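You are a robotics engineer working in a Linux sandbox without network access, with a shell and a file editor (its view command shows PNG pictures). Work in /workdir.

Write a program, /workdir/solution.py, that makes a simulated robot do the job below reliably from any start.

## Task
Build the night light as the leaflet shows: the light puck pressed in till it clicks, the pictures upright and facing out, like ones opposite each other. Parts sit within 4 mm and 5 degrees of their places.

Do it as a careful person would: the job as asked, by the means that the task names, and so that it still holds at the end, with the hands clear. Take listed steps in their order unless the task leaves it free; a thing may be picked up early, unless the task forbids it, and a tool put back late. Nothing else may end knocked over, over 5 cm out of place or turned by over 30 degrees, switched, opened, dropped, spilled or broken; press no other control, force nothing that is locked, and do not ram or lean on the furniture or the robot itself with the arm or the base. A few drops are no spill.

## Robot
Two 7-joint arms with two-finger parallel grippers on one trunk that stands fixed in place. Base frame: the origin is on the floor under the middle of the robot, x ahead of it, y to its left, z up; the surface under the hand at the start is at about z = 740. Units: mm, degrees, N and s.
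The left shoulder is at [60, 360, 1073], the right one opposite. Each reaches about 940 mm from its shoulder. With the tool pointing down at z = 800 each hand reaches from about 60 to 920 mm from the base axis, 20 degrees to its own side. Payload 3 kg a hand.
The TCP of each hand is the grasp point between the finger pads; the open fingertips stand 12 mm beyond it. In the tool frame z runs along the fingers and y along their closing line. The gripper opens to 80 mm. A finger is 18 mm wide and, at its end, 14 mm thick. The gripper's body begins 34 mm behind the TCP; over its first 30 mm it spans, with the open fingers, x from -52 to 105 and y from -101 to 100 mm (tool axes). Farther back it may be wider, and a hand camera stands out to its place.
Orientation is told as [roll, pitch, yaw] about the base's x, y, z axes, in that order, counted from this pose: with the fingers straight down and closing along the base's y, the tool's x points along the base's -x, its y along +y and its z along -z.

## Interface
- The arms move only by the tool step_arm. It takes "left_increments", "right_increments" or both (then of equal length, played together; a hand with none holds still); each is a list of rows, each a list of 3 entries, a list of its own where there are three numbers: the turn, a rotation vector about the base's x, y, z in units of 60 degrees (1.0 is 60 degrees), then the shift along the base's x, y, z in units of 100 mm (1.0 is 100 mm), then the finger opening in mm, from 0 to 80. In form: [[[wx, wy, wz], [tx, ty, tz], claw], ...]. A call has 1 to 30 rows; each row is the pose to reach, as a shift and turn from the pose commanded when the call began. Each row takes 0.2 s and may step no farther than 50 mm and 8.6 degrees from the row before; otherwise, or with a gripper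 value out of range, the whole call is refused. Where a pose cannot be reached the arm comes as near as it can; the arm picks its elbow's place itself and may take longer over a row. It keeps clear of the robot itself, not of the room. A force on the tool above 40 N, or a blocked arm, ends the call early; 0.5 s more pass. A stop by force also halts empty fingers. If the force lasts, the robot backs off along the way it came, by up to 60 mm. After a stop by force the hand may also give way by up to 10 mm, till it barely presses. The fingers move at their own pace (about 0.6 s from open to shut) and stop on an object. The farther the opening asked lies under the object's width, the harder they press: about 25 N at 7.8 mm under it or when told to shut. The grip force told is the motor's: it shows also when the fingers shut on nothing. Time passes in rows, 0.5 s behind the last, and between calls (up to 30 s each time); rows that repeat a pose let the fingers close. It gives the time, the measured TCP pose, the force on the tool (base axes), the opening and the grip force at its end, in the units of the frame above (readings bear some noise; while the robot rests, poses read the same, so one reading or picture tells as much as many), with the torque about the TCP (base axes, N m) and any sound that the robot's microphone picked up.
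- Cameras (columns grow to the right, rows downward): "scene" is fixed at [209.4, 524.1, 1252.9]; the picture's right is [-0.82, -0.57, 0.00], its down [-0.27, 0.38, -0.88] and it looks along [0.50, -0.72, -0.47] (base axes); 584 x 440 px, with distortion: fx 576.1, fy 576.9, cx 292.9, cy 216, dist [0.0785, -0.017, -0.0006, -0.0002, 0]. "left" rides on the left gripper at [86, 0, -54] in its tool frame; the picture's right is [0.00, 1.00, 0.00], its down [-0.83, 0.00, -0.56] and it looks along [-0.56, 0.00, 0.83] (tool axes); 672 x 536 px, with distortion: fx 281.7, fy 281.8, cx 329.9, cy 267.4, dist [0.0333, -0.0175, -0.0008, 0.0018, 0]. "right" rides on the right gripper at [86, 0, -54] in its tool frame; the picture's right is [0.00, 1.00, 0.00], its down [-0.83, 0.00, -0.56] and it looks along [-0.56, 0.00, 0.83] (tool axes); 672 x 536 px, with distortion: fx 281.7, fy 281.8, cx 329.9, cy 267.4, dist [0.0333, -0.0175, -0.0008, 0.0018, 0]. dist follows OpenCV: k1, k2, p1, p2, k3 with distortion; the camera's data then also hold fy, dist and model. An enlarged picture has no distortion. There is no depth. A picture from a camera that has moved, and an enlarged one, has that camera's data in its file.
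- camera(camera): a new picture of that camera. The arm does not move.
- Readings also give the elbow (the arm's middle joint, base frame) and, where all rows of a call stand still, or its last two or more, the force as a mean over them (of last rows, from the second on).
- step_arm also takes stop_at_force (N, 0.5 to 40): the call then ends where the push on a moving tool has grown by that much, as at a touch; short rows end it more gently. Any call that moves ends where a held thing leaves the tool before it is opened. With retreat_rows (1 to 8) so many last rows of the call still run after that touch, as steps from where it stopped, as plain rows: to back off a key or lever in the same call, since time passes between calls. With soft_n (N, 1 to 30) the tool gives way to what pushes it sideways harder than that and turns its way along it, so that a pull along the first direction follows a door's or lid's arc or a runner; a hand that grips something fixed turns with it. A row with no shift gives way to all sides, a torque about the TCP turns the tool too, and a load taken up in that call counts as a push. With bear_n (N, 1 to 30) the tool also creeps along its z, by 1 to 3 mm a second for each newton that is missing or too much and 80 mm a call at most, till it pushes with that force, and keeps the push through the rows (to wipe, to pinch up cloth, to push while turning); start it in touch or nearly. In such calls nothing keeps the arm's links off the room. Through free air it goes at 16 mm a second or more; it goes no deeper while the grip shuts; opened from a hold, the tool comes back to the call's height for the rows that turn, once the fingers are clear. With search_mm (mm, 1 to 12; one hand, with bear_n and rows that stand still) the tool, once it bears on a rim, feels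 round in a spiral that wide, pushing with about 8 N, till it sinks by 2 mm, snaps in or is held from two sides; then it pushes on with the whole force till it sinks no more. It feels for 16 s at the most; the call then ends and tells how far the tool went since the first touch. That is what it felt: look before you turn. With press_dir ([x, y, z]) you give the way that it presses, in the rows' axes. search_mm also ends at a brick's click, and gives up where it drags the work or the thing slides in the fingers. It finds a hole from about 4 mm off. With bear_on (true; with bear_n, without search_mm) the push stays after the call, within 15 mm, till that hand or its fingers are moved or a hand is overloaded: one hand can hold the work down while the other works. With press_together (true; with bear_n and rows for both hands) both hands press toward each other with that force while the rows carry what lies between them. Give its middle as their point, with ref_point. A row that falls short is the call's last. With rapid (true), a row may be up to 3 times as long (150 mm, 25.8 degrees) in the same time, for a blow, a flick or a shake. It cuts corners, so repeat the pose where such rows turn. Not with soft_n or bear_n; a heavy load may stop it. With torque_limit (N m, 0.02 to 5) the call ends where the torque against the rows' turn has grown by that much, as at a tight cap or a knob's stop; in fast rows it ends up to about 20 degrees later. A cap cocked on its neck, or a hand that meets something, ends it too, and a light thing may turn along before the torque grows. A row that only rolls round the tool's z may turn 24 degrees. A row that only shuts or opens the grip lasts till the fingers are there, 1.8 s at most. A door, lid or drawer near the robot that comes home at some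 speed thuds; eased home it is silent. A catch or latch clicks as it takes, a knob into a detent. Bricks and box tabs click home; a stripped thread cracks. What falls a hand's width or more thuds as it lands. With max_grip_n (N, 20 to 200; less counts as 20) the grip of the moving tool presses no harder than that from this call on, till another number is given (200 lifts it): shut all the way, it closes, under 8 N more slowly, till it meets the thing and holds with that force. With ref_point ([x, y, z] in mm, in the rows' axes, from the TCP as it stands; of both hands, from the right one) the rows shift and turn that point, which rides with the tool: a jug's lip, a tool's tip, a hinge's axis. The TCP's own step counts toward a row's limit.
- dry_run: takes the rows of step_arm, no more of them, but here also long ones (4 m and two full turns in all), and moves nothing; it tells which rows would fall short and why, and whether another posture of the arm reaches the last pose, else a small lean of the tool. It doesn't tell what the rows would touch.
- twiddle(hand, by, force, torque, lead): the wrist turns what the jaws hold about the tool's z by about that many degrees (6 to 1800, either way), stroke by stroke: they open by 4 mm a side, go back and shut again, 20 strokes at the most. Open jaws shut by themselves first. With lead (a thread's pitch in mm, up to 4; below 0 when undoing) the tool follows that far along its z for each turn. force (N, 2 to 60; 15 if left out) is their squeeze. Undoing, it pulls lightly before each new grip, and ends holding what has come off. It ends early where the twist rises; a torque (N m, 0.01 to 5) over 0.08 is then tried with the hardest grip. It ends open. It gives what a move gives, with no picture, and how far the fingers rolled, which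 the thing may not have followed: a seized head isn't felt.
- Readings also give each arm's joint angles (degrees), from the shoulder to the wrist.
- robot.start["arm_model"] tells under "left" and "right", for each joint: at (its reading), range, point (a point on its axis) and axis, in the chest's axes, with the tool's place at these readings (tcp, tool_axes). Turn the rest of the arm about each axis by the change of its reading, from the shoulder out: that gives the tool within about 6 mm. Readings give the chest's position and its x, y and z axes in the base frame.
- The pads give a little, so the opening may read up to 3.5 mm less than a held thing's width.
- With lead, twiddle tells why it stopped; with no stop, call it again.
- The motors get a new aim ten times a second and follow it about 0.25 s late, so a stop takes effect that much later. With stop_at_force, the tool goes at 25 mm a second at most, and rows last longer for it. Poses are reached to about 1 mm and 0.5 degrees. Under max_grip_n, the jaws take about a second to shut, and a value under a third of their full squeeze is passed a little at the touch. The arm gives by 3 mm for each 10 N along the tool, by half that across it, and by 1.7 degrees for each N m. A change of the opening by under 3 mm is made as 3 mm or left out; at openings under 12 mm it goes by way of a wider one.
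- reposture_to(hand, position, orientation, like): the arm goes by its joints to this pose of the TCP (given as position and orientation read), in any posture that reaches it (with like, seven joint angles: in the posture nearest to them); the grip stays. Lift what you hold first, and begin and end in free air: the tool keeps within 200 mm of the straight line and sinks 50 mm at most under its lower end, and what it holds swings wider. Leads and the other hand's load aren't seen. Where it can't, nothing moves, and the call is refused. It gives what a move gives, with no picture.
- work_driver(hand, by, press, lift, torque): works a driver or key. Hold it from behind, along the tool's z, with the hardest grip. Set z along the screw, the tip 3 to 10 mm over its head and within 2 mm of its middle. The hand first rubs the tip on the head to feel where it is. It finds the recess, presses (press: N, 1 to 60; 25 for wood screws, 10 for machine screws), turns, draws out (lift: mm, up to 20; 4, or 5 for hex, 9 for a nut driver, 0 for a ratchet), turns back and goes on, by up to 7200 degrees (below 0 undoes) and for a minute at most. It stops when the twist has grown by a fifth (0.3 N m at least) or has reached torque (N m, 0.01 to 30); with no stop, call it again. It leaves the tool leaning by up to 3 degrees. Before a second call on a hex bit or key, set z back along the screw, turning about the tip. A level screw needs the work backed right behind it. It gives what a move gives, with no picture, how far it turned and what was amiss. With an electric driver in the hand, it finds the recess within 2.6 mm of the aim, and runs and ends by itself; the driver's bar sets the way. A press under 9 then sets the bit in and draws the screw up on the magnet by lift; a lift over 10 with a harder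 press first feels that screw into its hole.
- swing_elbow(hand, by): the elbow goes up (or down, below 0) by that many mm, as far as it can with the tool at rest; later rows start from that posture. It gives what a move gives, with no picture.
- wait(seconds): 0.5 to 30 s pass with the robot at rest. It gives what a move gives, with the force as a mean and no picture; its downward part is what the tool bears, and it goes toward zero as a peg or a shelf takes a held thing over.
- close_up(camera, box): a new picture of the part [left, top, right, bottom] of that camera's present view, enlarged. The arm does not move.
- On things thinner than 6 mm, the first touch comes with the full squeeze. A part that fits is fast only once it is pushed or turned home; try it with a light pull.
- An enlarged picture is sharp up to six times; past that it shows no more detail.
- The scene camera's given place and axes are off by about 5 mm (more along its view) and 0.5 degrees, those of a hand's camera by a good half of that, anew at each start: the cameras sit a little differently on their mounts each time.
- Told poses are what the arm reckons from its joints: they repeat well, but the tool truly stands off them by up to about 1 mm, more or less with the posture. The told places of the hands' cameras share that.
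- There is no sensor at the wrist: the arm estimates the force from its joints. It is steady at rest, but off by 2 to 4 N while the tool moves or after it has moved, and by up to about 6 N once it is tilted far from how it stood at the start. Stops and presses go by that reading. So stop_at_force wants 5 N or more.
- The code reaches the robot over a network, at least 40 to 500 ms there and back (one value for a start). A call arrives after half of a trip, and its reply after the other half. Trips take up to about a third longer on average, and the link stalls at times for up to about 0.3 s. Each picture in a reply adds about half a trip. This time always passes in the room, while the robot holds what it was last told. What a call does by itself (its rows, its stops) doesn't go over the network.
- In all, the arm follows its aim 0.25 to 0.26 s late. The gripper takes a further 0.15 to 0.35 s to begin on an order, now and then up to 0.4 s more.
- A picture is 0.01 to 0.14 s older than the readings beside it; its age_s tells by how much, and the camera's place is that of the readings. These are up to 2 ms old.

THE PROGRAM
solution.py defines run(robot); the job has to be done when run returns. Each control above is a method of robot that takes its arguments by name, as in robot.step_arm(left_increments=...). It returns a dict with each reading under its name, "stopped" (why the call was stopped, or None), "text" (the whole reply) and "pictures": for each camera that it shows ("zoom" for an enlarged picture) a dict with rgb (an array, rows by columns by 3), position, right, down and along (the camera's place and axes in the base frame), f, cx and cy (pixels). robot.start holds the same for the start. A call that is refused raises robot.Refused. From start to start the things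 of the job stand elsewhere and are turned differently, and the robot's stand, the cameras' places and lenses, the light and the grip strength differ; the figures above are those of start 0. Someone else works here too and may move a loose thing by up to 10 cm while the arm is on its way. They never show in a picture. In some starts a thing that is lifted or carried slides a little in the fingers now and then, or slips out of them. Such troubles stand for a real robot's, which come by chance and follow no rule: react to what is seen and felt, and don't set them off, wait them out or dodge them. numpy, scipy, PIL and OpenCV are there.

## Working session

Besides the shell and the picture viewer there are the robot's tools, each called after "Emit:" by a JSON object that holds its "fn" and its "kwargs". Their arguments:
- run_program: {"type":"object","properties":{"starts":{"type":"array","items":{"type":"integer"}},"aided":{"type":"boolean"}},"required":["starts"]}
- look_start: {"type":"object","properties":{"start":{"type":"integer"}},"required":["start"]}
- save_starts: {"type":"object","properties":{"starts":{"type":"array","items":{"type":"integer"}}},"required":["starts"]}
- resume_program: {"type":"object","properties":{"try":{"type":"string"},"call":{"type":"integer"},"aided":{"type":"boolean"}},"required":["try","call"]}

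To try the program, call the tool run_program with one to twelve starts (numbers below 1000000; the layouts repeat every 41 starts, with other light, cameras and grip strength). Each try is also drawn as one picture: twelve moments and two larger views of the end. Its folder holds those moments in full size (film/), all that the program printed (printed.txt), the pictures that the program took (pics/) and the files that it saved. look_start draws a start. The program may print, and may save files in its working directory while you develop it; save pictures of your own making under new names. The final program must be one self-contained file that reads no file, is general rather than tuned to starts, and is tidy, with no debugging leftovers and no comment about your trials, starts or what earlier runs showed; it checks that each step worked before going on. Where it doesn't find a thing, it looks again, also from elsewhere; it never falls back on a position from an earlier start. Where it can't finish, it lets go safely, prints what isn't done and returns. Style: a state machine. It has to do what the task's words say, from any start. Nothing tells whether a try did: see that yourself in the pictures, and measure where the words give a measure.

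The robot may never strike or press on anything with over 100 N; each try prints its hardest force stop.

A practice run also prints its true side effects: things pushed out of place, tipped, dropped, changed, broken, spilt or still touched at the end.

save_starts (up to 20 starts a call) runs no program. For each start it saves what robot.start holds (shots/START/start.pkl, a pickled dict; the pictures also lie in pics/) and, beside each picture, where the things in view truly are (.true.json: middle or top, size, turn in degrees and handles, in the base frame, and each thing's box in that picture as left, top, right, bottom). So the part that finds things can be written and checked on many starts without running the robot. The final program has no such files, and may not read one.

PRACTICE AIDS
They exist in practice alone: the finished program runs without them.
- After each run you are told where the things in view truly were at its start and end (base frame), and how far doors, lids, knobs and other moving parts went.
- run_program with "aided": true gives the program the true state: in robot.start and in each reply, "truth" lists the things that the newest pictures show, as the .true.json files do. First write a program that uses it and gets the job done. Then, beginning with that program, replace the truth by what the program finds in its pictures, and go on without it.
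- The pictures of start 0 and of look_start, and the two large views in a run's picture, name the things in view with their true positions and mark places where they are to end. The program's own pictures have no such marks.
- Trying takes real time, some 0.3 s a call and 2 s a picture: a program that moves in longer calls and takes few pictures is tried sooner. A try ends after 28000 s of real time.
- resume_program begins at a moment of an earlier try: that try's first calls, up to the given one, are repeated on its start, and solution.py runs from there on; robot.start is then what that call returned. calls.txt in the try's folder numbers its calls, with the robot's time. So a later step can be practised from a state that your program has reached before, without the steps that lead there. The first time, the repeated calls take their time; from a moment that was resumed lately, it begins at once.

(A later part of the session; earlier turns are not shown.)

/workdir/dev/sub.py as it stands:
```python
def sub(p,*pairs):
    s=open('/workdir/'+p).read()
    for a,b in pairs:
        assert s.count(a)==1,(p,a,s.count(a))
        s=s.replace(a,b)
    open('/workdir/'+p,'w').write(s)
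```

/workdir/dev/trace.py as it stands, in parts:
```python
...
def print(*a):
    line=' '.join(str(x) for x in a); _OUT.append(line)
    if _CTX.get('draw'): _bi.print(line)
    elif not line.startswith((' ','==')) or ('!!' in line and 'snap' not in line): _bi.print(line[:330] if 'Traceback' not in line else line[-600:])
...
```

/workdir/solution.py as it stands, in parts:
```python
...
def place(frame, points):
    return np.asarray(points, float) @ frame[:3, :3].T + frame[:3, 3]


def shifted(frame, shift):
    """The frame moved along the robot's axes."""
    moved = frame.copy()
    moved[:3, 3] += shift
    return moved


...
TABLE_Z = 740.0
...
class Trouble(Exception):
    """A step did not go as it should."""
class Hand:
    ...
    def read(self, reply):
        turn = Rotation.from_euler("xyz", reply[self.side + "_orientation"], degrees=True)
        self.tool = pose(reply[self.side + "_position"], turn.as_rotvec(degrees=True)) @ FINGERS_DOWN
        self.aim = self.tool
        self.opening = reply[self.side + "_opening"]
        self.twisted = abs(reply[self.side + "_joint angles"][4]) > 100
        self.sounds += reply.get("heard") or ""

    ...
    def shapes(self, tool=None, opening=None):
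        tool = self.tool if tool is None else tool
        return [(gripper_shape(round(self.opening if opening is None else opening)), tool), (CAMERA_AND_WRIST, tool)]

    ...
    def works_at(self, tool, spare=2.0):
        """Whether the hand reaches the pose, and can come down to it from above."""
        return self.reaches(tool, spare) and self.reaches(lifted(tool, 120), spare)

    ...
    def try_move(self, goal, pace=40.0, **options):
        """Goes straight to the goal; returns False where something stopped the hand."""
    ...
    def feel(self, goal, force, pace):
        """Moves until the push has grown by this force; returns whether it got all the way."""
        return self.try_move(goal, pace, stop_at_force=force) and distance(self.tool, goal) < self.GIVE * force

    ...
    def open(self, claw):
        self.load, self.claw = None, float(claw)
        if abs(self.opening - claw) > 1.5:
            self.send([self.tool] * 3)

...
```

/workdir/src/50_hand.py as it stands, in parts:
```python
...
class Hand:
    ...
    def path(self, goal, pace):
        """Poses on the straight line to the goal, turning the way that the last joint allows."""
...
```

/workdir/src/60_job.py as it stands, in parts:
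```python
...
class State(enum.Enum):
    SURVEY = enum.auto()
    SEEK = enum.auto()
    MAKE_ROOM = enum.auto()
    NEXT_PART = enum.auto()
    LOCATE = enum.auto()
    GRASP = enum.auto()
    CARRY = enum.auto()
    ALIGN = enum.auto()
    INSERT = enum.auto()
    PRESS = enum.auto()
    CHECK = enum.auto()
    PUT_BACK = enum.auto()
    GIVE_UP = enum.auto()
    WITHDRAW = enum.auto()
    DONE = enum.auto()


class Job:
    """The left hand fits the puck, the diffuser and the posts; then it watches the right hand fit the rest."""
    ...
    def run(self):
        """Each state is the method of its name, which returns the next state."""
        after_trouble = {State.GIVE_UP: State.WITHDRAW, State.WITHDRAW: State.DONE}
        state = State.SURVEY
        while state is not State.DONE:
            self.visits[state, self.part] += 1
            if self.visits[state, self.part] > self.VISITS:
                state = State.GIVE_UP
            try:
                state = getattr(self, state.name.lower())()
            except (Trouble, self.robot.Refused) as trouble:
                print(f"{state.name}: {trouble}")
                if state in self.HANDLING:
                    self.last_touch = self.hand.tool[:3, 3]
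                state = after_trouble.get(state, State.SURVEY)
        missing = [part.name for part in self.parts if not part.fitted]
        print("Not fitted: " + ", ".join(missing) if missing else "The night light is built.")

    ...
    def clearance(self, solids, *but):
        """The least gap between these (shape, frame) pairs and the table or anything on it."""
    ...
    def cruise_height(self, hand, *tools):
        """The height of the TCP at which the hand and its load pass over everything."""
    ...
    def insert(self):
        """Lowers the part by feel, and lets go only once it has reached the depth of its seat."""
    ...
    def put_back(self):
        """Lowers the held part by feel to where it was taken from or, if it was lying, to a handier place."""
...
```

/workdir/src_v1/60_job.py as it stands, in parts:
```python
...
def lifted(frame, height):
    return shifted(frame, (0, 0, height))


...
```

```bash
cd /workdir; sed -n 431,900p src/60_job.py
```

```text
    def measure(self):
        """Finds the seat, and how the part lies in the fingers; a held panel shows its face only to the other hand."""
        part, hand = self.part, self.hand
        part.frame = hand.tool @ self.hold
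        seat, views = self.view_seat()
        if not (part.kind is PANEL_KIND and self.left.dazzled):
            part.frame = self.find_held(views)
            self.hold = inverse(hand.tool) @ part.frame
        turn = wrap(yaw_of(part.frame) - yaw_of(seat))
        self.seat = seat @ upright((0, 0, 0), turn - wrap(turn, part.kind.period) if part.kind.period else turn)

    # Planning

    def clearance(self, solids, *but):
        """The least gap between these (shape, frame) pairs and the table or anything on it."""
        least = 30.0
        for shape, frame in solids:
            least = min(least, place(frame, shape.corners)[:, 2].min() - TABLE_Z + 5)
            for thing in self.things(*but):
                if distance(frame, thing.frame) < 300:
                    least = min(least, gap_between(shape, frame, thing.shape, thing.frame))
        return least

    def roomiest(self, options, part):
        """The first of the tool poses that leaves the hand room on its way down, else the one with the most, else None.

        A tight pose is better than one with more slant.
        """
        hand, opening, best, most = self.hand, part.kind.claw, None, 1.0
        for tool in options:
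            if most > 2.5 and slant_of(tool) > slant_of(best) + 5:
                break
            solids = [solid for rise in (0, 25, 50) for solid in hand.shapes(lifted(tool, rise), opening)]
            room = self.clearance(solids, part)
            if room > most and hand.gets_to(tool):
                best, most = tool, room
            if most > 5:
                break
        return best

    def grips(self, part, hand, pitches=(0, -14, 14, -26, 26), drops=(0,), rises=(0,)):
        """Tool poses within the hand's reach that grip the part; the handiest first.

        Drops move the grip toward the part's foot, rises away from the table.
        """
        kind, tools = part.kind, []
        for pitch, rise, drop, yaw in itertools.product(pitches, rises, drops, kind.grip_yaws):
            tool = part.frame @ tool_pose((0, 0, kind.grip_height + min(abs(pitch), 26) / 14 - drop), yaw, pitch)
            sunk = TABLE_Z + self.floor_at(tool) + 3 - place(tool, finger_pads(kind.claw).corners)[:, 2].min()
            if slant_of(tool) < 50 and abs(tool[2, 1]) < 0.2:
                tools.append(lifted(tool, max(sunk, rise)))
        return sorted(filter(hand.works_at, tools), key=lambda tool: hand.awkwardness(tool, part.frame[:3, 2]))

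    def placing(self, part, hold):
        """The handiest tool pose that puts the part, held like this, in its seat; None if there is none."""
        tools = filter(self.hand.works_at, [self.base.frame @ tool for tool in part.seatings(hold)])
        return self.roomiest(sorted(tools, key=self.hand.awkwardness), part)

    def fitting_grip(self, part):
        """The handiest grip with which the part can be fitted; None if there is none."""
        grips = self.grips(part, self.hand, (-14, -26, -45, -55)) if part.lying else self.grips(part, self.hand)
        useful = (grip for grip in grips if self.placing(part, inverse(grip) @ part.frame) is not None)
        return self.roomiest(useful, part)

    def choose_grip(self, part):
        """A grip for fitting the part or, if it lies badly, for moving it."""
        grip = self.fitting_grip(part)
        if grip is None and part.lying:
            grips = self.grips(part, self.hand, (90, -90, 70, -70, 110, -110, 135, -135),
                               part.kind.grip_height * np.array([0.3, 0, 0.6]), (0, 6, 11))
            grip = self.roomiest(sorted(grips, key=self.hand.awkwardness), part)
        if grip is None:
            raise Trouble(f"the {self.hand.side} hand has no way to get at the {part.name}")
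        return grip

    def resting_place(self):
        """Where to lay down a part that was found lying, so that it can be taken again with a grip for fitting it."""
        part, axis = self.part, self.origin[:3, 2]
        middle = place(self.origin, part.shape.middle)
        level = turned(self.origin, middle, math.degrees(math.asin(axis[2])) * unit(np.cross(UP, axis)))
        thickness = middle[2] - place(level, part.shape.corners)[:, 2].min()
        for x, y, turn in itertools.product((-28, -50, -68), (0, 35, -35), range(0, 360, 30)):
            spot = place(part.tray.frame, (x, y, TRAY_FLOOR + thickness))
            part.frame = shifted(turned(level, middle, (0, 0, turn)), spot - middle)
            tool = part.frame @ inverse(self.hold)
            room = self.clearance([(part.shape, part.frame), *self.hand.shapes(tool, part.kind.claw)], part)
            if room > 4 and self.hand.works_at(tool) and self.hand.gets_to(tool):
                grip = self.fitting_grip(part)
                if grip is not None and self.hand.reaches(grip, 50):
                    return part.frame
        return self.origin

    def demands(self):
        """For each square part to come: a hand, and tool poses on the base of which it has to reach one.

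        The part is to be gripped as straight as it can be. A panel not yet read may face either way and need any seat.
        """
        cases = [part for part in self.parts if part.kind.period and not (part.fitted or part.unread or part.tilted)]
        cases += [dataclasses.replace(part, frame=part.frame @ upright((0, 0, 0), turn), seat=seat)
                  for part in self.parts if part.unread for turn in (0, 180) for seat in PANEL_SEATS]
        found = []
        for part in cases:
            hand = self.hands[part.kind.side]
            grips = self.grips(part, hand)
            axis = part.frame[:3, 2]
            straight = [grip for grip in grips if slant_of(grip, axis) < slant_of(grips[0], axis) + 1]
            sure = [grip for grip in straight if hand.works_at(grip, 10)]
            holds = [inverse(grip) @ part.frame for grip in sure or straight]
            found.append((hand, [tool for hold in holds for tool in part.seatings(hold)]))
        return found

    def handles(self, hand):
        """Ways to move the base, the best first.

        The bare base is pinched between its recess and a side, or else dragged with shut fingers in the recess.
        """
        if self.parts[0].fitted:
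            return [Handle(part, inverse(self.base.frame) @ grip, part.kind.width + 15, part.kind.width)
                    for part in self.parts[::-1] if part.fitted for grip in self.grips(part, hand)]
        slants = (0, 28.5), (25, 31), (-15, 30), (38, 31)
        pinches = [Handle(self.base, upright((0, 0, 0), side) @ tool_pose((0, 37, height), flip, pitch), 50, 35)
                   for pitch, height in slants for side in range(0, 360, 90) for flip in (0, 180)]
        return pinches + [Handle(self.base, tool_pose((0, 0, height), yaw, pitch), 0, 0)
                          for pitch, height in slants for yaw in range(0, 360, 30)]

    def plan_slide(self, demands):
        """The nearest free spot for the base at which both hands can work all round it, with a hand and a handle.

        Where no single slide gets there, the spot is just nearer to the robot.
        """
        start, usable = self.base.frame, []
        lamp = [self.base, *[part for part in self.parts if part.fitted]]
        for hand in sorted(self.hands.values(), key=lambda each: -each.sign * start[1, 3]):
            for handle in self.handles(hand):
                leeway = self.clearance(hand.shapes(start @ handle.tool, handle.claw), handle.thing)
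                if leeway > 4 and hand.works_at(start @ handle.tool, 5) and not hand.dazzled:
                    usable.append((hand, handle, min(10, leeway - 1)))
        moves = sorted(itertools.product(range(-300, 21, 10), range(-150, 151, 10), range(-36, 37, 6)),
                       key=lambda move: math.hypot(move[0], move[1]) + 1.5 * abs(move[2]))
        aims = [(move, demands, margin) for margin in (16, 6) for move in moves]
        aims += [(move, [], 10) for move in moves if move[0] <= -100]

        def room(frame):
            return min(gap_between(BASE, frame, thing.shape, thing.frame) for thing in self.things(*lamp))

        at_start = room(start)
        for (x, y, turn), needs, margin in aims:
            spot = shifted(start, (x, y, 0)) @ upright((0, 0, 0), turn)
            on_table = place(spot, BASE.corners)[:, 0].min() > self.table_edge + 30
            if not (on_table and workable(needs, spot, margin) and room(spot) > margin):
                continue
            way = [between(start, spot, share) for share in np.linspace(0, 1, 6)]
            if any(room(frame) < min(margin / 2, at_start - 1) for frame in way):
                continue
            for hand, handle, leeway in usable:
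                if (handle.width or not turn) and hand.reaches(spot @ handle.tool) and all(
                        self.clearance(hand.shapes(frame @ handle.tool, handle.claw), *lamp) > leeway for frame in way):
                    return spot, hand, handle
        raise Trouble("there is no spot for the base that both hands reach")

    # Getting about

    def cruise_height(self, hand, *tools):
        """The height of the TCP at which the hand and its load pass over everything."""
        carried = (self.part,) if hand.load else ()
        tops = [place(thing.frame, thing.shape.corners)[:, 2].max() for thing in self.things(*carried)]
        corners = np.vstack([shape.corners for shape, _ in hand.shapes()]
                            + [place(self.hold, part.shape.corners) for part in carried])
        hanging = -min((corners @ tool[2, :3]).min() for tool in tools)
        return max(tops, default=TABLE_Z + 150) + 18 + sum(part.kind.overhang for part in carried) + hanging

    def travel(self, hand, goal):
        height = max(self.cruise_height(hand, hand.tool, goal), min(hand.tool[2, 3], goal[2, 3]))
        hand.rise_to(height)
        if hand.twisted and not hand.load:
            hand.unwind()
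        hand.cross_to(lifted(goal, max(height - goal[2, 3], 0)))
        if goal[2, 3] < height:
            hand.move(goal)

    def park(self, hand):
        if not hand.resting:
            self.travel(hand, hand.rest)

    def stand_by(self):
        """The idle hand goes to watch the lamp across its corner, farther off for a second attempt, or it rests."""
        idle = self.other(self.hand)
        side = np.clip(135 + wrap(idle.sign * yaw_of(self.base.frame), 90), 105, 165)
        span = 340 + 40 * min(self.visits[State.CARRY, self.part], 2)
        spot = idle.aimed(place(self.base.frame, (0, 0, 115)), span, idle.sign * (side - 180), -33)
        if idle.dazzled or (self.hand is self.left and not self.left.dazzled):
            self.park(idle)
        elif distance(idle.tool, spot) > 20:
            self.travel(idle, spot)

    def step_away(self):
        self.hand.move(lifted(self.hand.tool, self.part.kind.overhang + 18), 10)
        self.hand.open(80)
        self.hand.move(lifted(self.hand.tool, 35))

    def back_off(self, hand):
        """Lifts the hand clear; an empty hand first lets go of anything that it may touch."""
        if not hand.load:
            hand.open(min(80, hand.opening + 8))
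        hand.rise_to(TABLE_Z + 200, 20)
        if not hand.load:
            hand.open(80)

    # States

    def survey(self):
        """Looks over the table from above, from more and more spots until everything is found."""
        part, views, missing = self.part, [], self.trays
        hands = sorted((self.hand, self.other(self.hand)), key=lambda hand: hand.resting)
        self.back_off(self.hand)
        for count in range(len(self.SURVEY_SPOTS)):
            spots = self.SURVEY_SPOTS[(self.visits[State.SURVEY, part] - 1 + count) % len(self.SURVEY_SPOTS)]
            for hand in hands:
                x, y, pitch = spots[hand is self.right]
                self.travel(hand, tool_pose((x, y, 1070), 0, pitch))
                if hand.white is None:
                    hand.calibrate()
            if self.left.white is not None and self.right.white is not None:
                views += [self.overview(hand) for hand in hands]
                if self.hand.load:
                    part.frame = self.hand.tool @ self.hold
                    for view in views[-2:]:
                        view.hands.append((part.shape, part.frame, 5.0))
                missing = self.take_stock(views)
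                if not missing:
                    break
        astray = part.sought and not part.fitted and not self.hand.load
        if any(thing is not part or not astray for thing in missing):
            raise Trouble("not found: " + ", ".join(thing.name for thing in missing))
        return State.SEEK if astray and (missing or part.tilted or part.slot is not None) else State.MAKE_ROOM

    def seek(self):
        """Looks from several sides for a part that may have fallen over: first widely, then closely."""
        self.park(self.other(self.eye))
        guess = self.guess_attitude(self.part, self.look_round(self.last_touch, 290))
        self.part.frame, _ = self.size_up(self.part, guess)
        return State.MAKE_ROOM

    def make_room(self):
        """Slides the base, as little as will do, to where both hands can work all round it."""
        if self.hand.load:
            return State.NEXT_PART if self.visits[State.CARRY, self.part] % 3 else State.PUT_BACK
        demands = self.demands()
        if workable(demands, self.base.frame, 8 if self.visits[State.MAKE_ROOM, self.parts[0]] == 1 else 2):
            return State.NEXT_PART
        spot, self.hand, handle = self.plan_slide(demands)
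        hand = self.hand
        self.park(self.other(hand))
        hand.open(80)
        self.travel(hand, lifted(self.base.frame @ handle.tool, 100))
        self.find_base(10)
        hand.open(handle.claw)
        tool = upright((*self.base.frame[:2, 3], TABLE_Z), yaw_of(self.base.frame)) @ handle.tool
        hand.settle(lifted(tool, 22))
        self.find_base(2)
        if hand.feel(tool, 8, 2):
            hand.grip(25)
            if abs(hand.opening - handle.width) < 3:
                hand.feel(spot @ handle.tool, 15, 5)
                moved = hand.tool @ inverse(handle.tool)
                self.set_base(upright((*moved[:2, 3], TABLE_Z), yaw_of(moved)))
            hand.open(handle.claw)
        hand.move(lifted(hand.tool, 100))
        hand.open(80)
        self.find_base(22)
        return State.MAKE_ROOM

    def next_part(self):
        """Chooses the next part by the leaflet; one that has fallen over or is hemmed in comes after its like."""
        waiting = [part for part in self.parts if not part.fitted]
        if not waiting:
            return State.WITHDRAW
        like = [part for part in waiting if part.kind is waiting[0].kind]
        self.hand = self.hands[like[0].kind.side]
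        if like[0].kind is POST_KIND:
            for post in like:
                post.seat = POST_SEATS[-len(like)]
        if not self.hand.load:
            self.part = next((part for part in like if not part.lying and self.fitting_grip(part) is not None), like[0])
        self.stand_by()
        return State.CARRY if self.hand.load else State.LOCATE

    def locate(self):
        """Finds the part closely, reads it if it is a panel, and chooses a grip."""
        part = self.part
        part.sought, self.last_touch = True, part.middle
        self.hand.open(80)
        if self.hand.dazzled:
            self.park(self.hand)
        part.frame, view = self.size_up(part, part.frame) if part.tilted else self.find_standing(part)
        if part.unread:
            self.sort_panel(part, view)
        self.stand_by()
        self.grasp_pose = self.choose_grip(part)
        return State.GRASP

    def grasp(self):
        """Looks once more just above the part, comes down by feel, and checks the width of what the fingers hold."""
        part, hand, kind = self.part, self.hand, self.part.kind
        hand.open(kind.claw)
        if angle(hand.tool, self.grasp_pose) > 8 or distance(hand.tool, self.grasp_pose) > kind.overhang + 70:
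            self.travel(hand, lifted(self.grasp_pose, kind.overhang + 52))
        hand.move(lifted(self.grasp_pose, kind.overhang + 38))
        hand.settle(lifted(self.grasp_pose, kind.overhang + 18))
        seen = self.sight(part, (2,))[0] if not hand.dazzled and self.shows(part, hand.tool) > 0.4 else part.frame
        if distance(seen, part.frame) > (8 if kind is PANEL_KIND else 4) or not hand.feel(self.grasp_pose, 8, 4):
            raise Trouble(f"the {part.name} is not between the fingers")
        hand.settle(self.grasp_pose)
        hand.grip(kind.squeeze)
        if abs(hand.opening - kind.width) > 2.2:
            raise Trouble(f"the fingers did not close on the {part.name}")
        hand.load, hand.sounds = hand.opening, ""
        self.origin, self.hold = part.frame, inverse(self.grasp_pose) @ part.frame
        hand.move(lifted(self.grasp_pose, 24), 8)
        return State.CARRY

    def carry(self):
        """Brings the part over its seat, if it can be fitted as it is held."""
        kind, tool = self.part.kind, self.placing(self.part, self.hold)
        if tool is None:
            return State.PUT_BACK
        self.travel(self.hand, lifted(tool, kind.entry + kind.overhang + 18))
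        return State.ALIGN

    def align(self):
        """Brings the part just above its seat, until the pictures confirm that it is there."""
        part, hover = self.part, self.part.kind.entry + 5
        for _ in range(5):
            self.measure()
            self.hand.settle(lifted(self.seat, hover) @ inverse(self.hold), 8)
            if distance(part.frame, lifted(self.seat, hover)) < 1.5:
                return State.INSERT
        raise Trouble(f"the {part.name} would not line up")

    def insert(self):
        """Lowers the part by feel, and lets go only once it has reached the depth of its seat."""
        part, hand = self.part, self.hand
        tool = self.seat @ inverse(self.hold)
        entered = hand.feel(lifted(tool, max(part.kind.entry - 5, 1)), 8, 1.5)
        if entered and part.kind.entry > 10:
            entered = hand.feel(lifted(tool, 3), 10, 4)
        if entered:
            hand.feel(lifted(tool, -4), 8, 1.0)
        if hand.tool[2, 3] - tool[2, 3] > (4.5 if part.kind is PUCK_KIND else 2.5):
            hand.move(lifted(tool, part.kind.entry + 8), 8)
            return State.ALIGN
        hand.open(part.kind.width + 8)
        part.frame = self.seat
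        return State.PRESS if part.kind is PUCK_KIND else State.CHECK

    def press(self):
        """Presses on the puck with a fingertip on each side of its light, harder and harder until it clicks."""
        hand = self.hand
        tool = tool_pose(place(self.seat, (0, 0, PUCK_TOP + 12)), tool_yaw(hand.tool))
        hand.move(lifted(hand.tool, 8), 8)
        hand.settle(lifted(tool, 5))
        for depth in range(3, 40, 3):
            if "snap" in hand.sounds or not hand.try_move(lifted(tool, -depth), 1.5):
                break
        self.part.fitted = "snap" in hand.sounds
        hand.move(lifted(tool, 5), 8)
        if not self.part.fitted:
            raise Trouble("the puck did not click")
        self.step_away()
        return State.NEXT_PART

    def check(self):
        """Looks whether the part sits in its seat; if it stands off, it is taken again."""
        part = self.part
        self.step_away()
        if self.hand is self.right:
            self.find_base(4)
        seat, views = self.view_seat()
        sideways, turn = (0 if part.kind is PANEL_KIND else 1), (2 if part.kind.period else 0)
        doubt, screens = (2, 2 * sideways, 2, 1, 1, turn), self.screens(part)
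        seated = refine(views, part.shape, seat, doubt, screens=screens)
        proud = fit(views, part.shape, lifted(seat, 6), (3, 3 * sideways, 9, 0, 0, 0), doubt, screens=screens)
        frame, support = clearly_best([seated, proud])
        if support < 0.55 or distance(frame, seat) > 3.5 or angle(frame, seat) > 4:
            raise Trouble(f"the {part.name} does not sit in its seat")
        part.fitted, part.frame = True, seat
        return State.NEXT_PART

    def put_back(self):
        """Lowers the held part by feel to where it was taken from or, if it was lying, to a handier place."""
        if self.origin[2, 2] < 0.8:
            self.origin = self.resting_place()
        tool = self.origin @ inverse(self.hold)
        self.travel(self.hand, lifted(tool, 24))
        self.hand.feel(lifted(tool, -2), 8, 1.5)
        self.hand.open(self.part.kind.width + 8)
        self.part.frame, self.last_touch = self.origin, tool[:3, 3]
        return State.SURVEY

    def give_up(self):
        """Sets down whatever is held."""
        if self.hand.load:
            self.put_back()
        return State.WITHDRAW

    def withdraw(self):
        """Takes both hands clear."""
        for hand in (self.hand, self.other(self.hand)):
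            self.back_off(hand)
            self.park(hand)
        return State.DONE


def run(robot):
    Job(robot).run()
```

```bash
cd /workdir; cat dev/sub.py; sed -n 1,40p src/40_finding.py; python3 - <<'EOF'
p='/workdir/src/60_job.py'
s=open(p).read()
def rep(a,b):
    global s
    assert s.count(a)==1,(a,s.count(a))
    s=s.replace(a,b)
rep("""    GIVE_UP = enum.auto()
""","""    GIVE_UP = enum.auto()
    LET_GO = enum.auto()
""")
rep("""{State.GIVE_UP: State.WITHDRAW, State.WITHDRAW: State.DONE}""",
    """{State.GIVE_UP: State.LET_GO, State.LET_GO: State.WITHDRAW, State.WITHDRAW: State.DONE}""")
rep('''    def demands(self):
''','''    def free_spot(self):
        """The nearest tool pose, turned as now, that sets the held part on the bare table."""
        hand, part, room = self.hand, self.part, 25
        height = place(hand.tool @ self.hold, part.shape.corners)[:, 2].min() - TABLE_Z
        for x, y in sorted(itertools.product(range(-240, 241, 40), repeat=2), key=np.linalg.norm):
            tool = shifted(hand.tool, (x, y, room - height))
            if tool[0, 3] > self.table_edge + 100 and abs(tool[1, 3]) < 350 and hand.works_at(tool):
                if self.clearance([(part.shape, tool @ self.hold), *hand.shapes(tool)], part) > room:
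                    return lifted(tool, -room)
        return lifted(hand.tool, -height)

    def demands(self):
''')
rep('''        """Sets down whatever is held."""
        if self.hand.load:
            self.put_back()
        return State.WITHDRAW
''','''        """Puts back whatever is held."""
        if self.hand.load:
            self.put_back()
        return State.WITHDRAW

    def let_go(self):
        """Lowers a part that could not be put back onto the bare table, by feel, and opens the fingers."""
        hand = self.hand
        if hand.load:
            spot, height = self.free_spot(), self.cruise_height(hand, hand.tool)
            for tool in (hand.tool, spot):
                hand.try_move(lifted(tool, height - tool[2, 3]), 20)
            hand.feel(lifted(hand.tool, spot[2, 3] - hand.tool[2, 3] - 3), 8, 4)
            hand.open(hand.opening + 8)
        return State.WITHDRAW
''')
open(p,'w').write(s)
open('/workdir/dev/stuck.py','w').write('''
_align = Job.align
def _no_align(self):
    if self.part.name == STUCK[round(self.robot.start["left_position"][0]) % len(STUCK)]:
        self.visits[State.SURVEY, self.part] = 99
        raise Trouble("forced fault")
    return _align(self)
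def _no_put_back(self):
    raise Trouble("forced fault in put_back")
STUCK = ["puck", "diffuser", "post"]
Job.align, Job.put_back = _no_align, _no_put_back
''')
EOF
python3 build.py stuck; python3 -c "import ast;ast.parse(open('/workdir/solution.py').read())"; awk 'length>120' solution.py | head; grep -i -m5 table truth.txt
```

```text
def sub(p,*pairs):
    s=open('/workdir/'+p).read()
    for a,b in pairs:
        assert s.count(a)==1,(p,a,s.count(a))
        s=s.replace(a,b)
    open('/workdir/'+p,'w').write(s)
# ---------------------------------------------------------------------------
# Finding things on a chart: the table seen from straight above
# ---------------------------------------------------------------------------

def table_white(picture):
    """The colour of the grey table, which fills most of a picture taken from above."""
    rgb = picture["rgb"][60:330:3, ::3].reshape(-1, 3) + 1.0
    tints = np.log(rgb[:, [0, 2]] / rgb[:, 1:2])
    usable = (rgb.mean(axis=1) > 50) & (rgb.max(axis=1) < 230)
    tint = np.array([0.0, -0.06])
    for width in (0.15, 0.08, 0.05, 0.04):
        gaps = np.where(usable, np.linalg.norm(tints - tint, axis=1), 9.0)
        chosen = gaps <= max(width, np.percentile(gaps, 2))
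        tint = np.median(tints[chosen], axis=0)
    return np.median(rgb[chosen, 1]) * np.exp([tint[0], 0.0, tint[1]])


class Chart:
    """How much the views show of one colour on a level plane: from -1 to 1, and 0 where it is unseen."""

    STEP = 2.5
    X, Y = np.meshgrid(np.arange(300, 1100, STEP), np.arange(-700, 600, STEP), indexing="ij")

    def __init__(self, views, height, colour):
        points = np.stack([self.X, self.Y, np.full(self.X.shape, TABLE_Z + height)], axis=-1)
        total, weights = np.zeros(self.X.shape), np.full(self.X.shape, 1e-6)
        for view in views:
            steepness = unit(view.frame[:3, 3] - points)[..., 2]
            weight = view.sees(points.reshape(-1, 3)).reshape(self.X.shape) * steepness ** 8
            rgb = cv2.GaussianBlur(view.sample(view.project(points)), (3, 3), 0.6)
            total += weight * (2 * likeness(colour, rgb) - 1)
            weights += weight
        self.values = (total / weights).astype(np.float32)

    def best(self, half, band, yaws=(0,), allowed=True):
        """Where an outline (a rectangle's half sides, or a radius) has the colour just inside and not just outside."""
        size = int((np.linalg.norm(half) + band) / self.STEP) + 1
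        x, y = np.mgrid[-size:size + 1, -size:size + 1] * self.STEP
        found = []
        for yaw in yaws:
```

Emit:
{"fn": "run_program", "kwargs": {"starts": [8200,8201,8202,8205], "aided": true}}

```text
start 8200: the program ran to its end; ended at 153 s after 88 calls; force stops 0; side effects: none; picture: runs/060_start8200/film.png
truly, at the start (base frame, mm): lamp base middle [661.0, -70.0, 750.0], turned -162.0 degrees; yellow diffuser middle [629.0, 130.0, 772.0], turned -28.0 degrees; lamp post middle [695.0, 247.0, 794.0], turned -99.0 degrees; lamp post middle [688.0, 204.0, 794.0], turned -99.0 degrees; lamp post middle [681.0, 160.0, 794.0], turned -99.0 degrees; lamp post middle [674.0, 117.0, 794.0], turned -99.0 degrees; whale panel middle [725.0, -257.0, 785.0], turned -106.0 degrees; jellyfish panel middle [680.0, -244.0, 785.0], turned -106.0 degrees; jellyfish panel middle [592.0, -219.0, 785.0], turned -106.0 degrees; whale panel middle [636.0, -232.0, 785.0], turned -106.0 degrees; lamp roof middle [626.0, -351.0, 768.0], turned -106.0 degrees; light puck middle [644.0, 202.0, 761.0], turned -10.0 degrees; beige lamp tray middle [630.0, 190.0, 749.0], turned -99.0 degrees; green lamp tray middle [640.0, -301.0, 751.0], turned -106.0 degrees; night light leaflet middle [964.0, 8.0, 873.0], turned -79.0 degrees
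truly, at the end (base frame, mm): lamp base middle [640.0, -73.0, 750.0], turned -163.0 degrees; yellow diffuser middle [562.0, 47.0, 768.0], turned -26.0 degrees; lamp post middle [695.0, 247.0, 794.0], turned -99.0 degrees; lamp post middle [688.0, 204.0, 794.0], turned -99.0 degrees; lamp post middle [681.0, 160.0, 794.0], turned -99.0 degrees; lamp post middle [674.0, 117.0, 794.0], turned -99.0 degrees; whale panel middle [725.0, -257.0, 785.0], turned -106.0 degrees; jellyfish panel middle [680.0, -244.0, 785.0], turned -106.0 degrees; jellyfish panel middle [592.0, -219.0, 785.0], turned -106.0 degrees; whale panel middle [636.0, -232.0, 785.0], turned -106.0 degrees; lamp roof middle [626.0, -351.0, 768.0], turned -106.0 degrees; light puck middle [640.0, -73.0, 771.0], turned -8.0 degrees; green lamp tray middle [640.0, -301.0, 751.0], turned -106.0 degrees; beige lamp tray middle [630.0, 190.0, 749.0], turned -99.0 degrees
ALIGN: forced fault
GIVE_UP: forced fault in put_back
Not fitted: diffuser, post, post, post, post, panel, panel, panel, panel, roof

start 8201: the program ran to its end; ended at 139 s after 81 calls; force stops 0; side effects: none; picture: runs/060_start8201/film.png
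truly, at the start (base frame, mm): lamp base middle [741.0, -25.0, 750.0], turned -140.0 degrees; yellow diffuser middle [678.0, 180.0, 772.0], turned 11.0 degrees; lamp post middle [780.0, 293.0, 794.0], turned -93.0 degrees; lamp post middle [778.0, 249.0, 794.0], turned -93.0 degrees; lamp post middle [776.0, 205.0, 794.0], turned -93.0 degrees; lamp post middle [774.0, 161.0, 794.0], turned -93.0 degrees; whale panel middle [826.0, -208.0, 785.0], turned -97.0 degrees; jellyfish panel middle [780.0, -202.0, 785.0], turned -97.0 degrees; jellyfish panel middle [689.0, -190.0, 785.0], turned -97.0 degrees; whale panel middle [734.0, -196.0, 785.0], turned -97.0 degrees; lamp roof middle [742.0, -316.0, 768.0], turned -97.0 degrees; light puck middle [684.0, 271.0, 761.0], turned -93.0 degrees; green lamp tray middle [749.0, -264.0, 751.0], turned -97.0 degrees; beige lamp tray middle [722.0, 230.0, 749.0], turned -93.0 degrees
truly, at the end (base frame, mm): lamp base middle [690.0, -8.0, 750.0], turned -141.0 degrees; yellow diffuser middle [690.0, -8.0, 800.0], turned 4.0 degrees; lamp post middle [780.0, 293.0, 794.0], turned -93.0 degrees; lamp post middle [778.0, 249.0, 794.0], turned -93.0 degrees; lamp post middle [776.0, 205.0, 794.0], turned -93.0 degrees; lamp post middle [774.0, 161.0, 794.0], turned -93.0 degrees; whale panel middle [826.0, -208.0, 785.0], turned -97.0 degrees; jellyfish panel middle [780.0, -202.0, 785.0], turned -97.0 degrees; jellyfish panel middle [689.0, -190.0, 785.0], turned -97.0 degrees; whale panel middle [734.0, -196.0, 785.0], turned -97.0 degrees; lamp roof middle [742.0, -316.0, 768.0], turned -97.0 degrees; light puck middle [690.0, -8.0, 771.0], turned -99.0 degrees
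ALIGN: forced fault
GIVE_UP: forced fault in put_back
Not fitted: diffuser, post, post, post, post, panel, panel, panel, panel, roof

start 8202: the program ran to its end; ended at 129 s after 88 calls; force stops 0; side effects: none; picture: runs/060_start8202/film.png
truly, at the start (base frame, mm): lamp base middle [621.0, 22.0, 750.0], turned 173.0 degrees; yellow diffuser middle [616.0, 178.0, 772.0], turned -148.0 degrees; lamp post middle [689.0, 298.0, 794.0], turned -86.0 degrees; lamp post middle [692.0, 254.0, 794.0], turned -86.0 degrees; lamp post middle [695.0, 210.0, 794.0], turned -86.0 degrees; lamp post middle [699.0, 166.0, 794.0], turned -86.0 degrees; whale panel middle [700.0, -149.0, 785.0], turned -90.0 degrees; jellyfish panel middle [654.0, -149.0, 785.0], turned -90.0 degrees; jellyfish panel middle [562.0, -149.0, 785.0], turned -90.0 degrees; whale panel middle [608.0, -149.0, 785.0], turned -90.0 degrees; lamp roof middle [631.0, -267.0, 768.0], turned -90.0 degrees; light puck middle [596.0, 265.0, 761.0], turned -86.0 degrees; green lamp tray middle [631.0, -215.0, 751.0], turned -90.0 degrees; beige lamp tray middle [639.0, 228.0, 749.0], turned -86.0 degrees; night light leaflet middle [964.0, -79.0, 873.0], turned -74.0 degrees
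truly, at the end (base frame, mm): lamp base middle [621.0, 23.0, 750.0], turned -157.0 degrees; yellow diffuser middle [741.0, 64.0, 768.0], turned -157.0 degrees; lamp post middle [689.0, 298.0, 794.0], turned -86.0 degrees; lamp post middle [692.0, 254.0, 794.0], turned -86.0 degrees; lamp post middle [695.0, 210.0, 794.0], turned -86.0 degrees; lamp post middle [699.0, 166.0, 794.0], turned -86.0 degrees; whale panel middle [700.0, -149.0, 785.0], turned -90.0 degrees; jellyfish panel middle [654.0, -149.0, 785.0], turned -90.0 degrees; jellyfish panel middle [562.0, -149.0, 785.0], turned -90.0 degrees; whale panel middle [608.0, -149.0, 785.0], turned -90.0 degrees; lamp roof middle [631.0, -267.0, 768.0], turned -90.0 degrees; light puck middle [621.0, 23.0, 771.0], turned -95.0 degrees; beige lamp tray middle [639.0, 228.0, 749.0], turned -86.0 degrees; green lamp tray middle [631.0, -215.0, 751.0], turned -90.0 degrees
ALIGN: forced fault
GIVE_UP: forced fault in put_back
Not fitted: diffuser, post, post, post, post, panel, panel, panel, panel, roof

start 8205: the program ran to its end; ended at 183 s after 99 calls; force stops 0; side effects: none; picture: runs/060_start8205/film.png
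truly, at the start (base frame, mm): lamp base middle [687.0, 0.0, 750.0], turned -95.0 degrees; yellow diffuser middle [640.0, 191.0, 772.0], turned 95.0 degrees; lamp post middle [727.0, 290.0, 794.0], turned -99.0 degrees; lamp post middle [720.0, 247.0, 794.0], turned -99.0 degrees; lamp post middle [713.0, 203.0, 794.0], turned -99.0 degrees; lamp post middle [707.0, 160.0, 794.0], turned -99.0 degrees; whale panel middle [770.0, -187.0, 785.0], turned -93.0 degrees; jellyfish panel middle [724.0, -185.0, 785.0], turned -93.0 degrees; jellyfish panel middle [632.0, -179.0, 785.0], turned -93.0 degrees; whale panel middle [678.0, -182.0, 785.0], turned -93.0 degrees; lamp roof middle [694.0, -301.0, 768.0], turned -93.0 degrees; light puck middle [629.0, 279.0, 761.0], turned -99.0 degrees; green lamp tray middle [697.0, -249.0, 751.0], turned -93.0 degrees; beige lamp tray middle [662.0, 233.0, 749.0], turned -99.0 degrees
truly, at the end (base frame, mm): lamp base middle [688.0, 0.0, 750.0], turned -71.0 degrees; yellow diffuser middle [688.0, 0.0, 800.0], turned -51.0 degrees; lamp post middle [727.0, 290.0, 794.0], turned -99.0 degrees; lamp post middle [720.0, 247.0, 794.0], turned -99.0 degrees; lamp post middle [713.0, 203.0, 794.0], turned -99.0 degrees; lamp post middle [707.0, 160.0, 794.0], turned -99.0 degrees; whale panel middle [770.0, -187.0, 785.0], turned -93.0 degrees; jellyfish panel middle [724.0, -185.0, 785.0], turned -93.0 degrees; jellyfish panel middle [632.0, -179.0, 785.0], turned -93.0 degrees; whale panel middle [678.0, -182.0, 785.0], turned -93.0 degrees; lamp roof middle [694.0, -301.0, 768.0], turned -93.0 degrees; light puck middle [688.0, 0.0, 771.0], turned -109.0 degrees; beige lamp tray middle [662.0, 233.0, 749.0], turned -99.0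 degrees
LOCATE: the diffuser is not where it was
ALIGN: forced fault
GIVE_UP: forced fault in put_back
Not fitted: diffuser, post, post, post, post, panel, panel, panel, panel, roof
```

```bash
cd /workdir; python3 - <<'EOF'
import sys; sys.path.insert(0,'dev')
from sub import sub
sub('src/60_job.py',
 ("hand, part, room = self.hand, self.part, 25","hand, part, room = self.hand, self.part, 15"),
 ("range(-240, 241, 40), repeat=2)","range(-240, 241, 30), repeat=2)"),
 ("self.table_edge + 100 and","self.table_edge + 60 and"))
open('/workdir/dev/stuck.py','w').write('''
_align, _free = Job.align, Job.free_spot
def _no_align(self):
    if self.part.name == STUCK[round(self.robot.start["pictures"]["scene"]["position"][0]) % len(STUCK)]:
        self.visits[State.SURVEY, self.part] = 99
        raise Trouble("forced fault")
    return _align(self)
def _no_put_back(self):
    raise Trouble("forced fault in put_back")
def _show_free(self):
    spot = _free(self)
    print("edge", self.table_edge, "from", self.hand.tool[:3, 3].round(), "spot", spot[:3, 3].round())
    return spot
STUCK = ["panel", "diffuser", "post", "roof"]
Job.align, Job.put_back, Job.free_spot = _no_align, _no_put_back, _show_free
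''')
EOF
python3 build.py stuck
```

```text
(no output)
```

Emit:
{"fn": "run_program", "kwargs": {"starts": [8201,8205,8206,8207,8209,8210], "aided": true}}

```text
start 8201: the program ran to its end; ended at 183 s after 115 calls; force stops 0; side effects: none; picture: runs/061_start8201/film.png
truly, at the start (base frame, mm): lamp base middle [741.0, -25.0, 750.0], turned -140.0 degrees; yellow diffuser middle [678.0, 180.0, 772.0], turned 11.0 degrees; lamp post middle [780.0, 293.0, 794.0], turned -93.0 degrees; lamp post middle [778.0, 249.0, 794.0], turned -93.0 degrees; lamp post middle [776.0, 205.0, 794.0], turned -93.0 degrees; lamp post middle [774.0, 161.0, 794.0], turned -93.0 degrees; whale panel middle [826.0, -208.0, 785.0], turned -97.0 degrees; jellyfish panel middle [780.0, -202.0, 785.0], turned -97.0 degrees; jellyfish panel middle [689.0, -190.0, 785.0], turned -97.0 degrees; whale panel middle [734.0, -196.0, 785.0], turned -97.0 degrees; lamp roof middle [742.0, -316.0, 768.0], turned -97.0 degrees; light puck middle [684.0, 271.0, 761.0], turned -93.0 degrees; green lamp tray middle [749.0, -264.0, 751.0], turned -97.0 degrees; beige lamp tray middle [722.0, 230.0, 749.0], turned -93.0 degrees
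truly, at the end (base frame, mm): lamp base middle [699.0, 13.0, 750.0], turned -139.0 degrees; yellow diffuser middle [700.0, 13.0, 800.0], turned 5.0 degrees; lamp post middle [780.0, 293.0, 794.0], turned -93.0 degrees; lamp post middle [778.0, 249.0, 794.0], turned -93.0 degrees; lamp post middle [776.0, 205.0, 794.0], turned -93.0 degrees; lamp post middle [790.0, 38.0, 789.0], turned -49.0 degrees; whale panel middle [826.0, -208.0, 785.0], turned -97.0 degrees; jellyfish panel middle [780.0, -202.0, 785.0], turned -97.0 degrees; jellyfish panel middle [689.0, -190.0, 785.0], turned -97.0 degrees; whale panel middle [734.0, -196.0, 785.0], turned -97.0 degrees; lamp roof middle [742.0, -316.0, 768.0], turned -97.0 degrees; light puck middle [699.0, 13.0, 771.0], turned -97.0 degrees
ALIGN: forced fault
GIVE_UP: forced fault in put_back
edge 530.0 from [760.   9. 873.] spot [790.  39. 816.]
Not fitted: post, post, post, post, panel, panel, panel, panel, roof

start 8205: the program ran to its end; ended at 131 s after 80 calls; force stops 0; side effects: none; picture: runs/061_start8205/film.png
truly, at the start (base frame, mm): lamp base middle [687.0, 0.0, 750.0], turned -95.0 degrees; yellow diffuser middle [640.0, 191.0, 772.0], turned 95.0 degrees; lamp post middle [727.0, 290.0, 794.0], turned -99.0 degrees; lamp post middle [720.0, 247.0, 794.0], turned -99.0 degrees; lamp post middle [713.0, 203.0, 794.0], turned -99.0 degrees; lamp post middle [707.0, 160.0, 794.0], turned -99.0 degrees; whale panel middle [770.0, -187.0, 785.0], turned -93.0 degrees; jellyfish panel middle [724.0, -185.0, 785.0], turned -93.0 degrees; jellyfish panel middle [632.0, -179.0, 785.0], turned -93.0 degrees; whale panel middle [678.0, -182.0, 785.0], turned -93.0 degrees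; lamp roof middle [694.0, -301.0, 768.0], turned -93.0 degrees; light puck middle [629.0, 279.0, 761.0], turned -99.0 degrees; green lamp tray middle [697.0, -249.0, 751.0], turned -93.0 degrees; beige lamp tray middle [662.0, 233.0, 749.0], turned -99.0 degrees
truly, at the end (base frame, mm): lamp base middle [687.0, -2.0, 750.0], turned -71.0 degrees; yellow diffuser middle [596.0, -62.0, 768.0], turned 99.0 degrees; lamp post middle [727.0, 290.0, 794.0], turned -99.0 degrees; lamp post middle [720.0, 247.0, 794.0], turned -99.0 degrees; lamp post middle [713.0, 203.0, 794.0], turned -99.0 degrees; lamp post middle [707.0, 160.0, 794.0], turned -99.0 degrees; whale panel middle [770.0, -187.0, 785.0], turned -93.0 degrees; jellyfish panel middle [724.0, -185.0, 785.0], turned -93.0 degrees; jellyfish panel middle [632.0, -179.0, 785.0], turned -93.0 degrees; whale panel middle [678.0, -182.0, 785.0], turned -93.0 degrees; lamp roof middle [694.0, -301.0, 768.0], turned -93.0 degrees; light puck middle [687.0, -2.0, 771.0], turned -109.0 degrees; beige lamp tray middle [662.0, 233.0, 749.0], turned -99.0 degrees
ALIGN: forced fault
GIVE_UP: forced fault in put_back
edge 482.5 from [685.  -2. 862.] spot [595. -62. 768.]
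Not fitted: diffuser, post, post, post, post, panel, panel, panel, panel, roof

start 8206: the program ran to its end; ended at 377 s after 247 calls; force stops 0; side effects: none; picture: runs/061_start8206/film.png
truly, at the start (base frame, mm): lamp base middle [669.0, 76.0, 750.0], turned -78.0 degrees; yellow diffuser middle [591.0, 240.0, 772.0], turned -90.0 degrees; lamp post middle [686.0, 346.0, 794.0], turned -90.0 degrees; lamp post middle [686.0, 302.0, 794.0], turned -90.0 degrees; lamp post middle [686.0, 258.0, 794.0], turned -90.0 degrees; lamp post middle [686.0, 214.0, 794.0], turned -90.0 degrees; whale panel middle [707.0, -92.0, 785.0], turned -85.0 degrees; jellyfish panel middle [661.0, -96.0, 785.0], turned -85.0 degrees; jellyfish panel middle [570.0, -104.0, 785.0], turned -85.0 degrees; whale panel middle [615.0, -100.0, 785.0], turned -85.0 degrees; lamp roof middle [648.0, -215.0, 768.0], turned -85.0 degrees; light puck middle [574.0, 312.0, 761.0], turned -43.0 degrees; green lamp tray middle [644.0, -164.0, 751.0], turned -85.0 degrees; beige lamp tray middle [631.0, 280.0, 749.0], turned -90.0 degrees
truly, at the end (base frame, mm): lamp base middle [659.0, 73.0, 750.0], turned -65.0 degrees; yellow diffuser middle [659.0, 73.0, 800.0], turned -94.0 degrees; lamp post middle [602.0, 95.0, 796.0], turned -155.0 degrees; lamp post middle [638.0, 15.0, 796.0], turned -65.0 degrees; lamp post middle [680.0, 132.0, 796.0], turned 25.0 degrees; lamp post middle [718.0, 52.0, 796.0], turned 26.0 degrees; whale panel middle [707.0, -92.0, 785.0], turned -85.0 degrees; jellyfish panel middle [661.0, -96.0, 785.0], turned -85.0 degrees; jellyfish panel middle [572.0, 122.0, 781.0], turned 114.0 degrees; whale panel middle [615.0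, -100.0, 785.0], turned -85.0 degrees; lamp roof middle [648.0, -215.0, 768.0], turned -85.0 degrees; light puck middle [659.0, 73.0, 771.0], turned -49.0 degrees; beige lamp tray middle [631.0, 280.0, 749.0], turned -90.0 degrees
ALIGN: forced fault
GIVE_UP: forced fault in put_back
edge 432.5 from [699.  92. 946.] spot [549. 122. 803.]
Not fitted: panel, panel, panel, panel, roof

start 8207: the program ran to its end; ended at 145 s after 90 calls; force stops 0; side effects: none; picture: runs/061_start8207/film.png
truly, at the start (base frame, mm): lamp base middle [736.0, -30.0, 750.0], turned 47.0 degrees; yellow diffuser middle [698.0, 208.0, 772.0], turned 92.0 degrees; lamp post middle [736.0, 246.0, 794.0], turned -90.0 degrees; lamp post middle [736.0, 202.0, 794.0], turned -90.0 degrees; lamp post middle [736.0, 158.0, 794.0], turned -90.0 degrees; lamp post middle [736.0, 114.0, 794.0], turned -90.0 degrees; whale panel middle [771.0, -260.0, 785.0], turned -114.0 degrees; jellyfish panel middle [729.0, -241.0, 785.0], turned -114.0 degrees; jellyfish panel middle [645.0, -204.0, 785.0], turned -114.0 degrees; whale panel middle [687.0, -223.0, 785.0], turned -114.0 degrees; lamp roof middle [661.0, -340.0, 768.0], turned -114.0 degrees; light puck middle [621.0, 237.0, 761.0], turned 69.0 degrees; green lamp tray middle [682.0, -292.0, 751.0], turned -114.0 degrees; beige lamp tray middle [681.0, 180.0, 749.0], turned -90.0 degrees
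truly, at the end (base frame, mm): lamp base middle [671.0, -31.0, 750.0], turned 35.0 degrees; yellow diffuser middle [583.0, -92.0, 768.0], turned -113.0 degrees; lamp post middle [736.0, 246.0, 794.0], turned -90.0 degrees; lamp post middle [736.0, 202.0, 794.0], turned -90.0 degrees; lamp post middle [736.0, 158.0, 794.0], turned -90.0 degrees; lamp post middle [736.0, 114.0, 794.0], turned -90.0 degrees; whale panel middle [771.0, -260.0, 785.0], turned -114.0 degrees; jellyfish panel middle [729.0, -241.0, 785.0], turned -114.0 degrees; jellyfish panel middle [645.0, -204.0, 785.0], turned -114.0 degrees; whale panel middle [687.0, -223.0, 785.0], turned -114.0 degrees; lamp roof middle [661.0, -340.0, 768.0], turned -114.0 degrees; light puck middle [671.0, -31.0, 771.0], turned 58.0 degrees; green lamp tray middle [682.0, -292.0, 751.0], turned -114.0 degrees
ALIGN: forced fault
GIVE_UP: forced fault in put_back
edge 482.5 from [671. -31. 862.] spot [581. -91. 769.]
Not fitted: diffuser, post, post, post, post, panel, panel, panel, panel, roof

start 8209: the program ran to its end; ended at 324 s after 242 calls; force stops 0; side effects: none; picture: runs/061_start8209/film.png
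truly, at the start (base frame, mm): lamp base middle [730.0, -82.0, 750.0], turned -144.0 degrees; yellow diffuser middle [707.0, 80.0, 772.0], turned 48.0 degrees; lamp post middle [773.0, 189.0, 794.0], turned -88.0 degrees; lamp post middle [774.0, 145.0, 794.0], turned -88.0 degrees; lamp post middle [775.0, 101.0, 794.0], turned -88.0 degrees; lamp post middle [777.0, 57.0, 794.0], turned -88.0 degrees; whale panel middle [808.0, -265.0, 785.0], turned -76.0 degrees; jellyfish panel middle [763.0, -276.0, 785.0], turned -76.0 degrees; jellyfish panel middle [674.0, -298.0, 785.0], turned -76.0 degrees; whale panel middle [718.0, -287.0, 785.0], turned -76.0 degrees; lamp roof middle [769.0, -396.0, 768.0], turned -76.0 degrees; light puck middle [682.0, 169.0, 761.0], turned -149.0 degrees; beige lamp tray middle [720.0, 121.0, 749.0], turned -88.0 degrees; green lamp tray middle [756.0, -345.0, 751.0], turned -76.0 degrees
truly, at the end (base frame, mm): lamp base middle [643.0, -77.0, 750.0], turned -150.0 degrees; yellow diffuser middle [643.0, -77.0, 800.0], turned 47.0 degrees; lamp post middle [583.0, -61.0, 796.0], turned -150.0 degrees; lamp post middle [626.0, -137.0, 796.0], turned -60.0 degrees; lamp post middle [660.0, -17.0, 796.0], turned -60.0 degrees; lamp post middle [703.0, -93.0, 796.0], turned -60.0 degrees; whale panel middle [808.0, -265.0, 785.0], turned -76.0 degrees; jellyfish panel middle [763.0, -276.0, 785.0], turned -76.0 degrees; jellyfish panel middle [734.0, -136.0, 741.0], turned 119.0 degrees; whale panel middle [719.0, -287.0, 785.0], turned -76.0 degrees; lamp roof middle [769.0, -396.0, 768.0], turned -76.0 degrees; light puck middle [643.0, -77.0, 771.0], turned -149.0 degrees
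ALIGN: forced fault
GIVE_UP: forced fault in put_back
edge 532.5 from [682. -55. 946.] spot [ 772. -115.  803.]
Not fitted: panel, panel, panel, panel, roof

start 8210: the program ran to its end; ended at 189 s after 113 calls; force stops 0; side effects: none; picture: runs/061_start8210/film.png
truly, at the start (base frame, mm): lamp base middle [841.0, -80.0, 750.0], turned -70.0 degrees; yellow diffuser middle [675.0, 64.0, 772.0], turned 161.0 degrees; lamp post middle [766.0, 198.0, 794.0], turned -94.0 degrees; lamp post middle [763.0, 154.0, 794.0], turned -94.0 degrees; lamp post middle [760.0, 111.0, 794.0], turned -94.0 degrees; lamp post middle [757.0, 67.0, 794.0], turned -94.0 degrees; whale panel middle [803.0, -255.0, 785.0], turned -86.0 degrees; jellyfish panel middle [757.0, -258.0, 785.0], turned -86.0 degrees; jellyfish panel middle [665.0, -264.0, 785.0], turned -86.0 degrees; whale panel middle [711.0, -261.0, 785.0], turned -86.0 degrees; lamp roof middle [742.0, -377.0, 768.0], turned -86.0 degrees; light puck middle [670.0, 179.0, 761.0], turned -94.0 degrees; beige lamp tray middle [707.0, 137.0, 749.0], turned -94.0 degrees; green lamp tray middle [739.0, -325.0, 751.0], turned -86.0 degrees
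truly, at the end (base frame, mm): lamp base middle [648.0, -61.0, 750.0], turned -71.0 degrees; yellow diffuser middle [647.0, 90.0, 772.0], turned 150.0 degrees; lamp post middle [767.0, 198.0, 794.0], turned -94.0 degrees; lamp post middle [763.0, 154.0, 794.0], turned -94.0 degrees; lamp post middle [760.0, 111.0, 794.0], turned -94.0 degrees; lamp post middle [757.0, 67.0, 794.0], turned -94.0 degrees; whale panel middle [803.0, -255.0, 785.0], turned -86.0 degrees; jellyfish panel middle [757.0, -258.0, 785.0], turned -86.0 degrees; jellyfish panel middle [665.0, -264.0, 785.0], turned -86.0 degrees; whale panel middle [711.0, -261.0, 785.0], turned -86.0 degrees; lamp roof middle [742.0, -377.0, 768.0], turned -86.0 degrees; light puck middle [648.0, -61.0, 771.0], turned -105.0 degrees
CARRY: the left hand lost its part
ALIGN: forced fault
GIVE_UP: forced fault in put_back
edge 532.5 from [648. -61. 862.] spot [648.  89. 768.]
Not fitted: diffuser, post, post, post, post, panel, panel, panel, panel, roof
```

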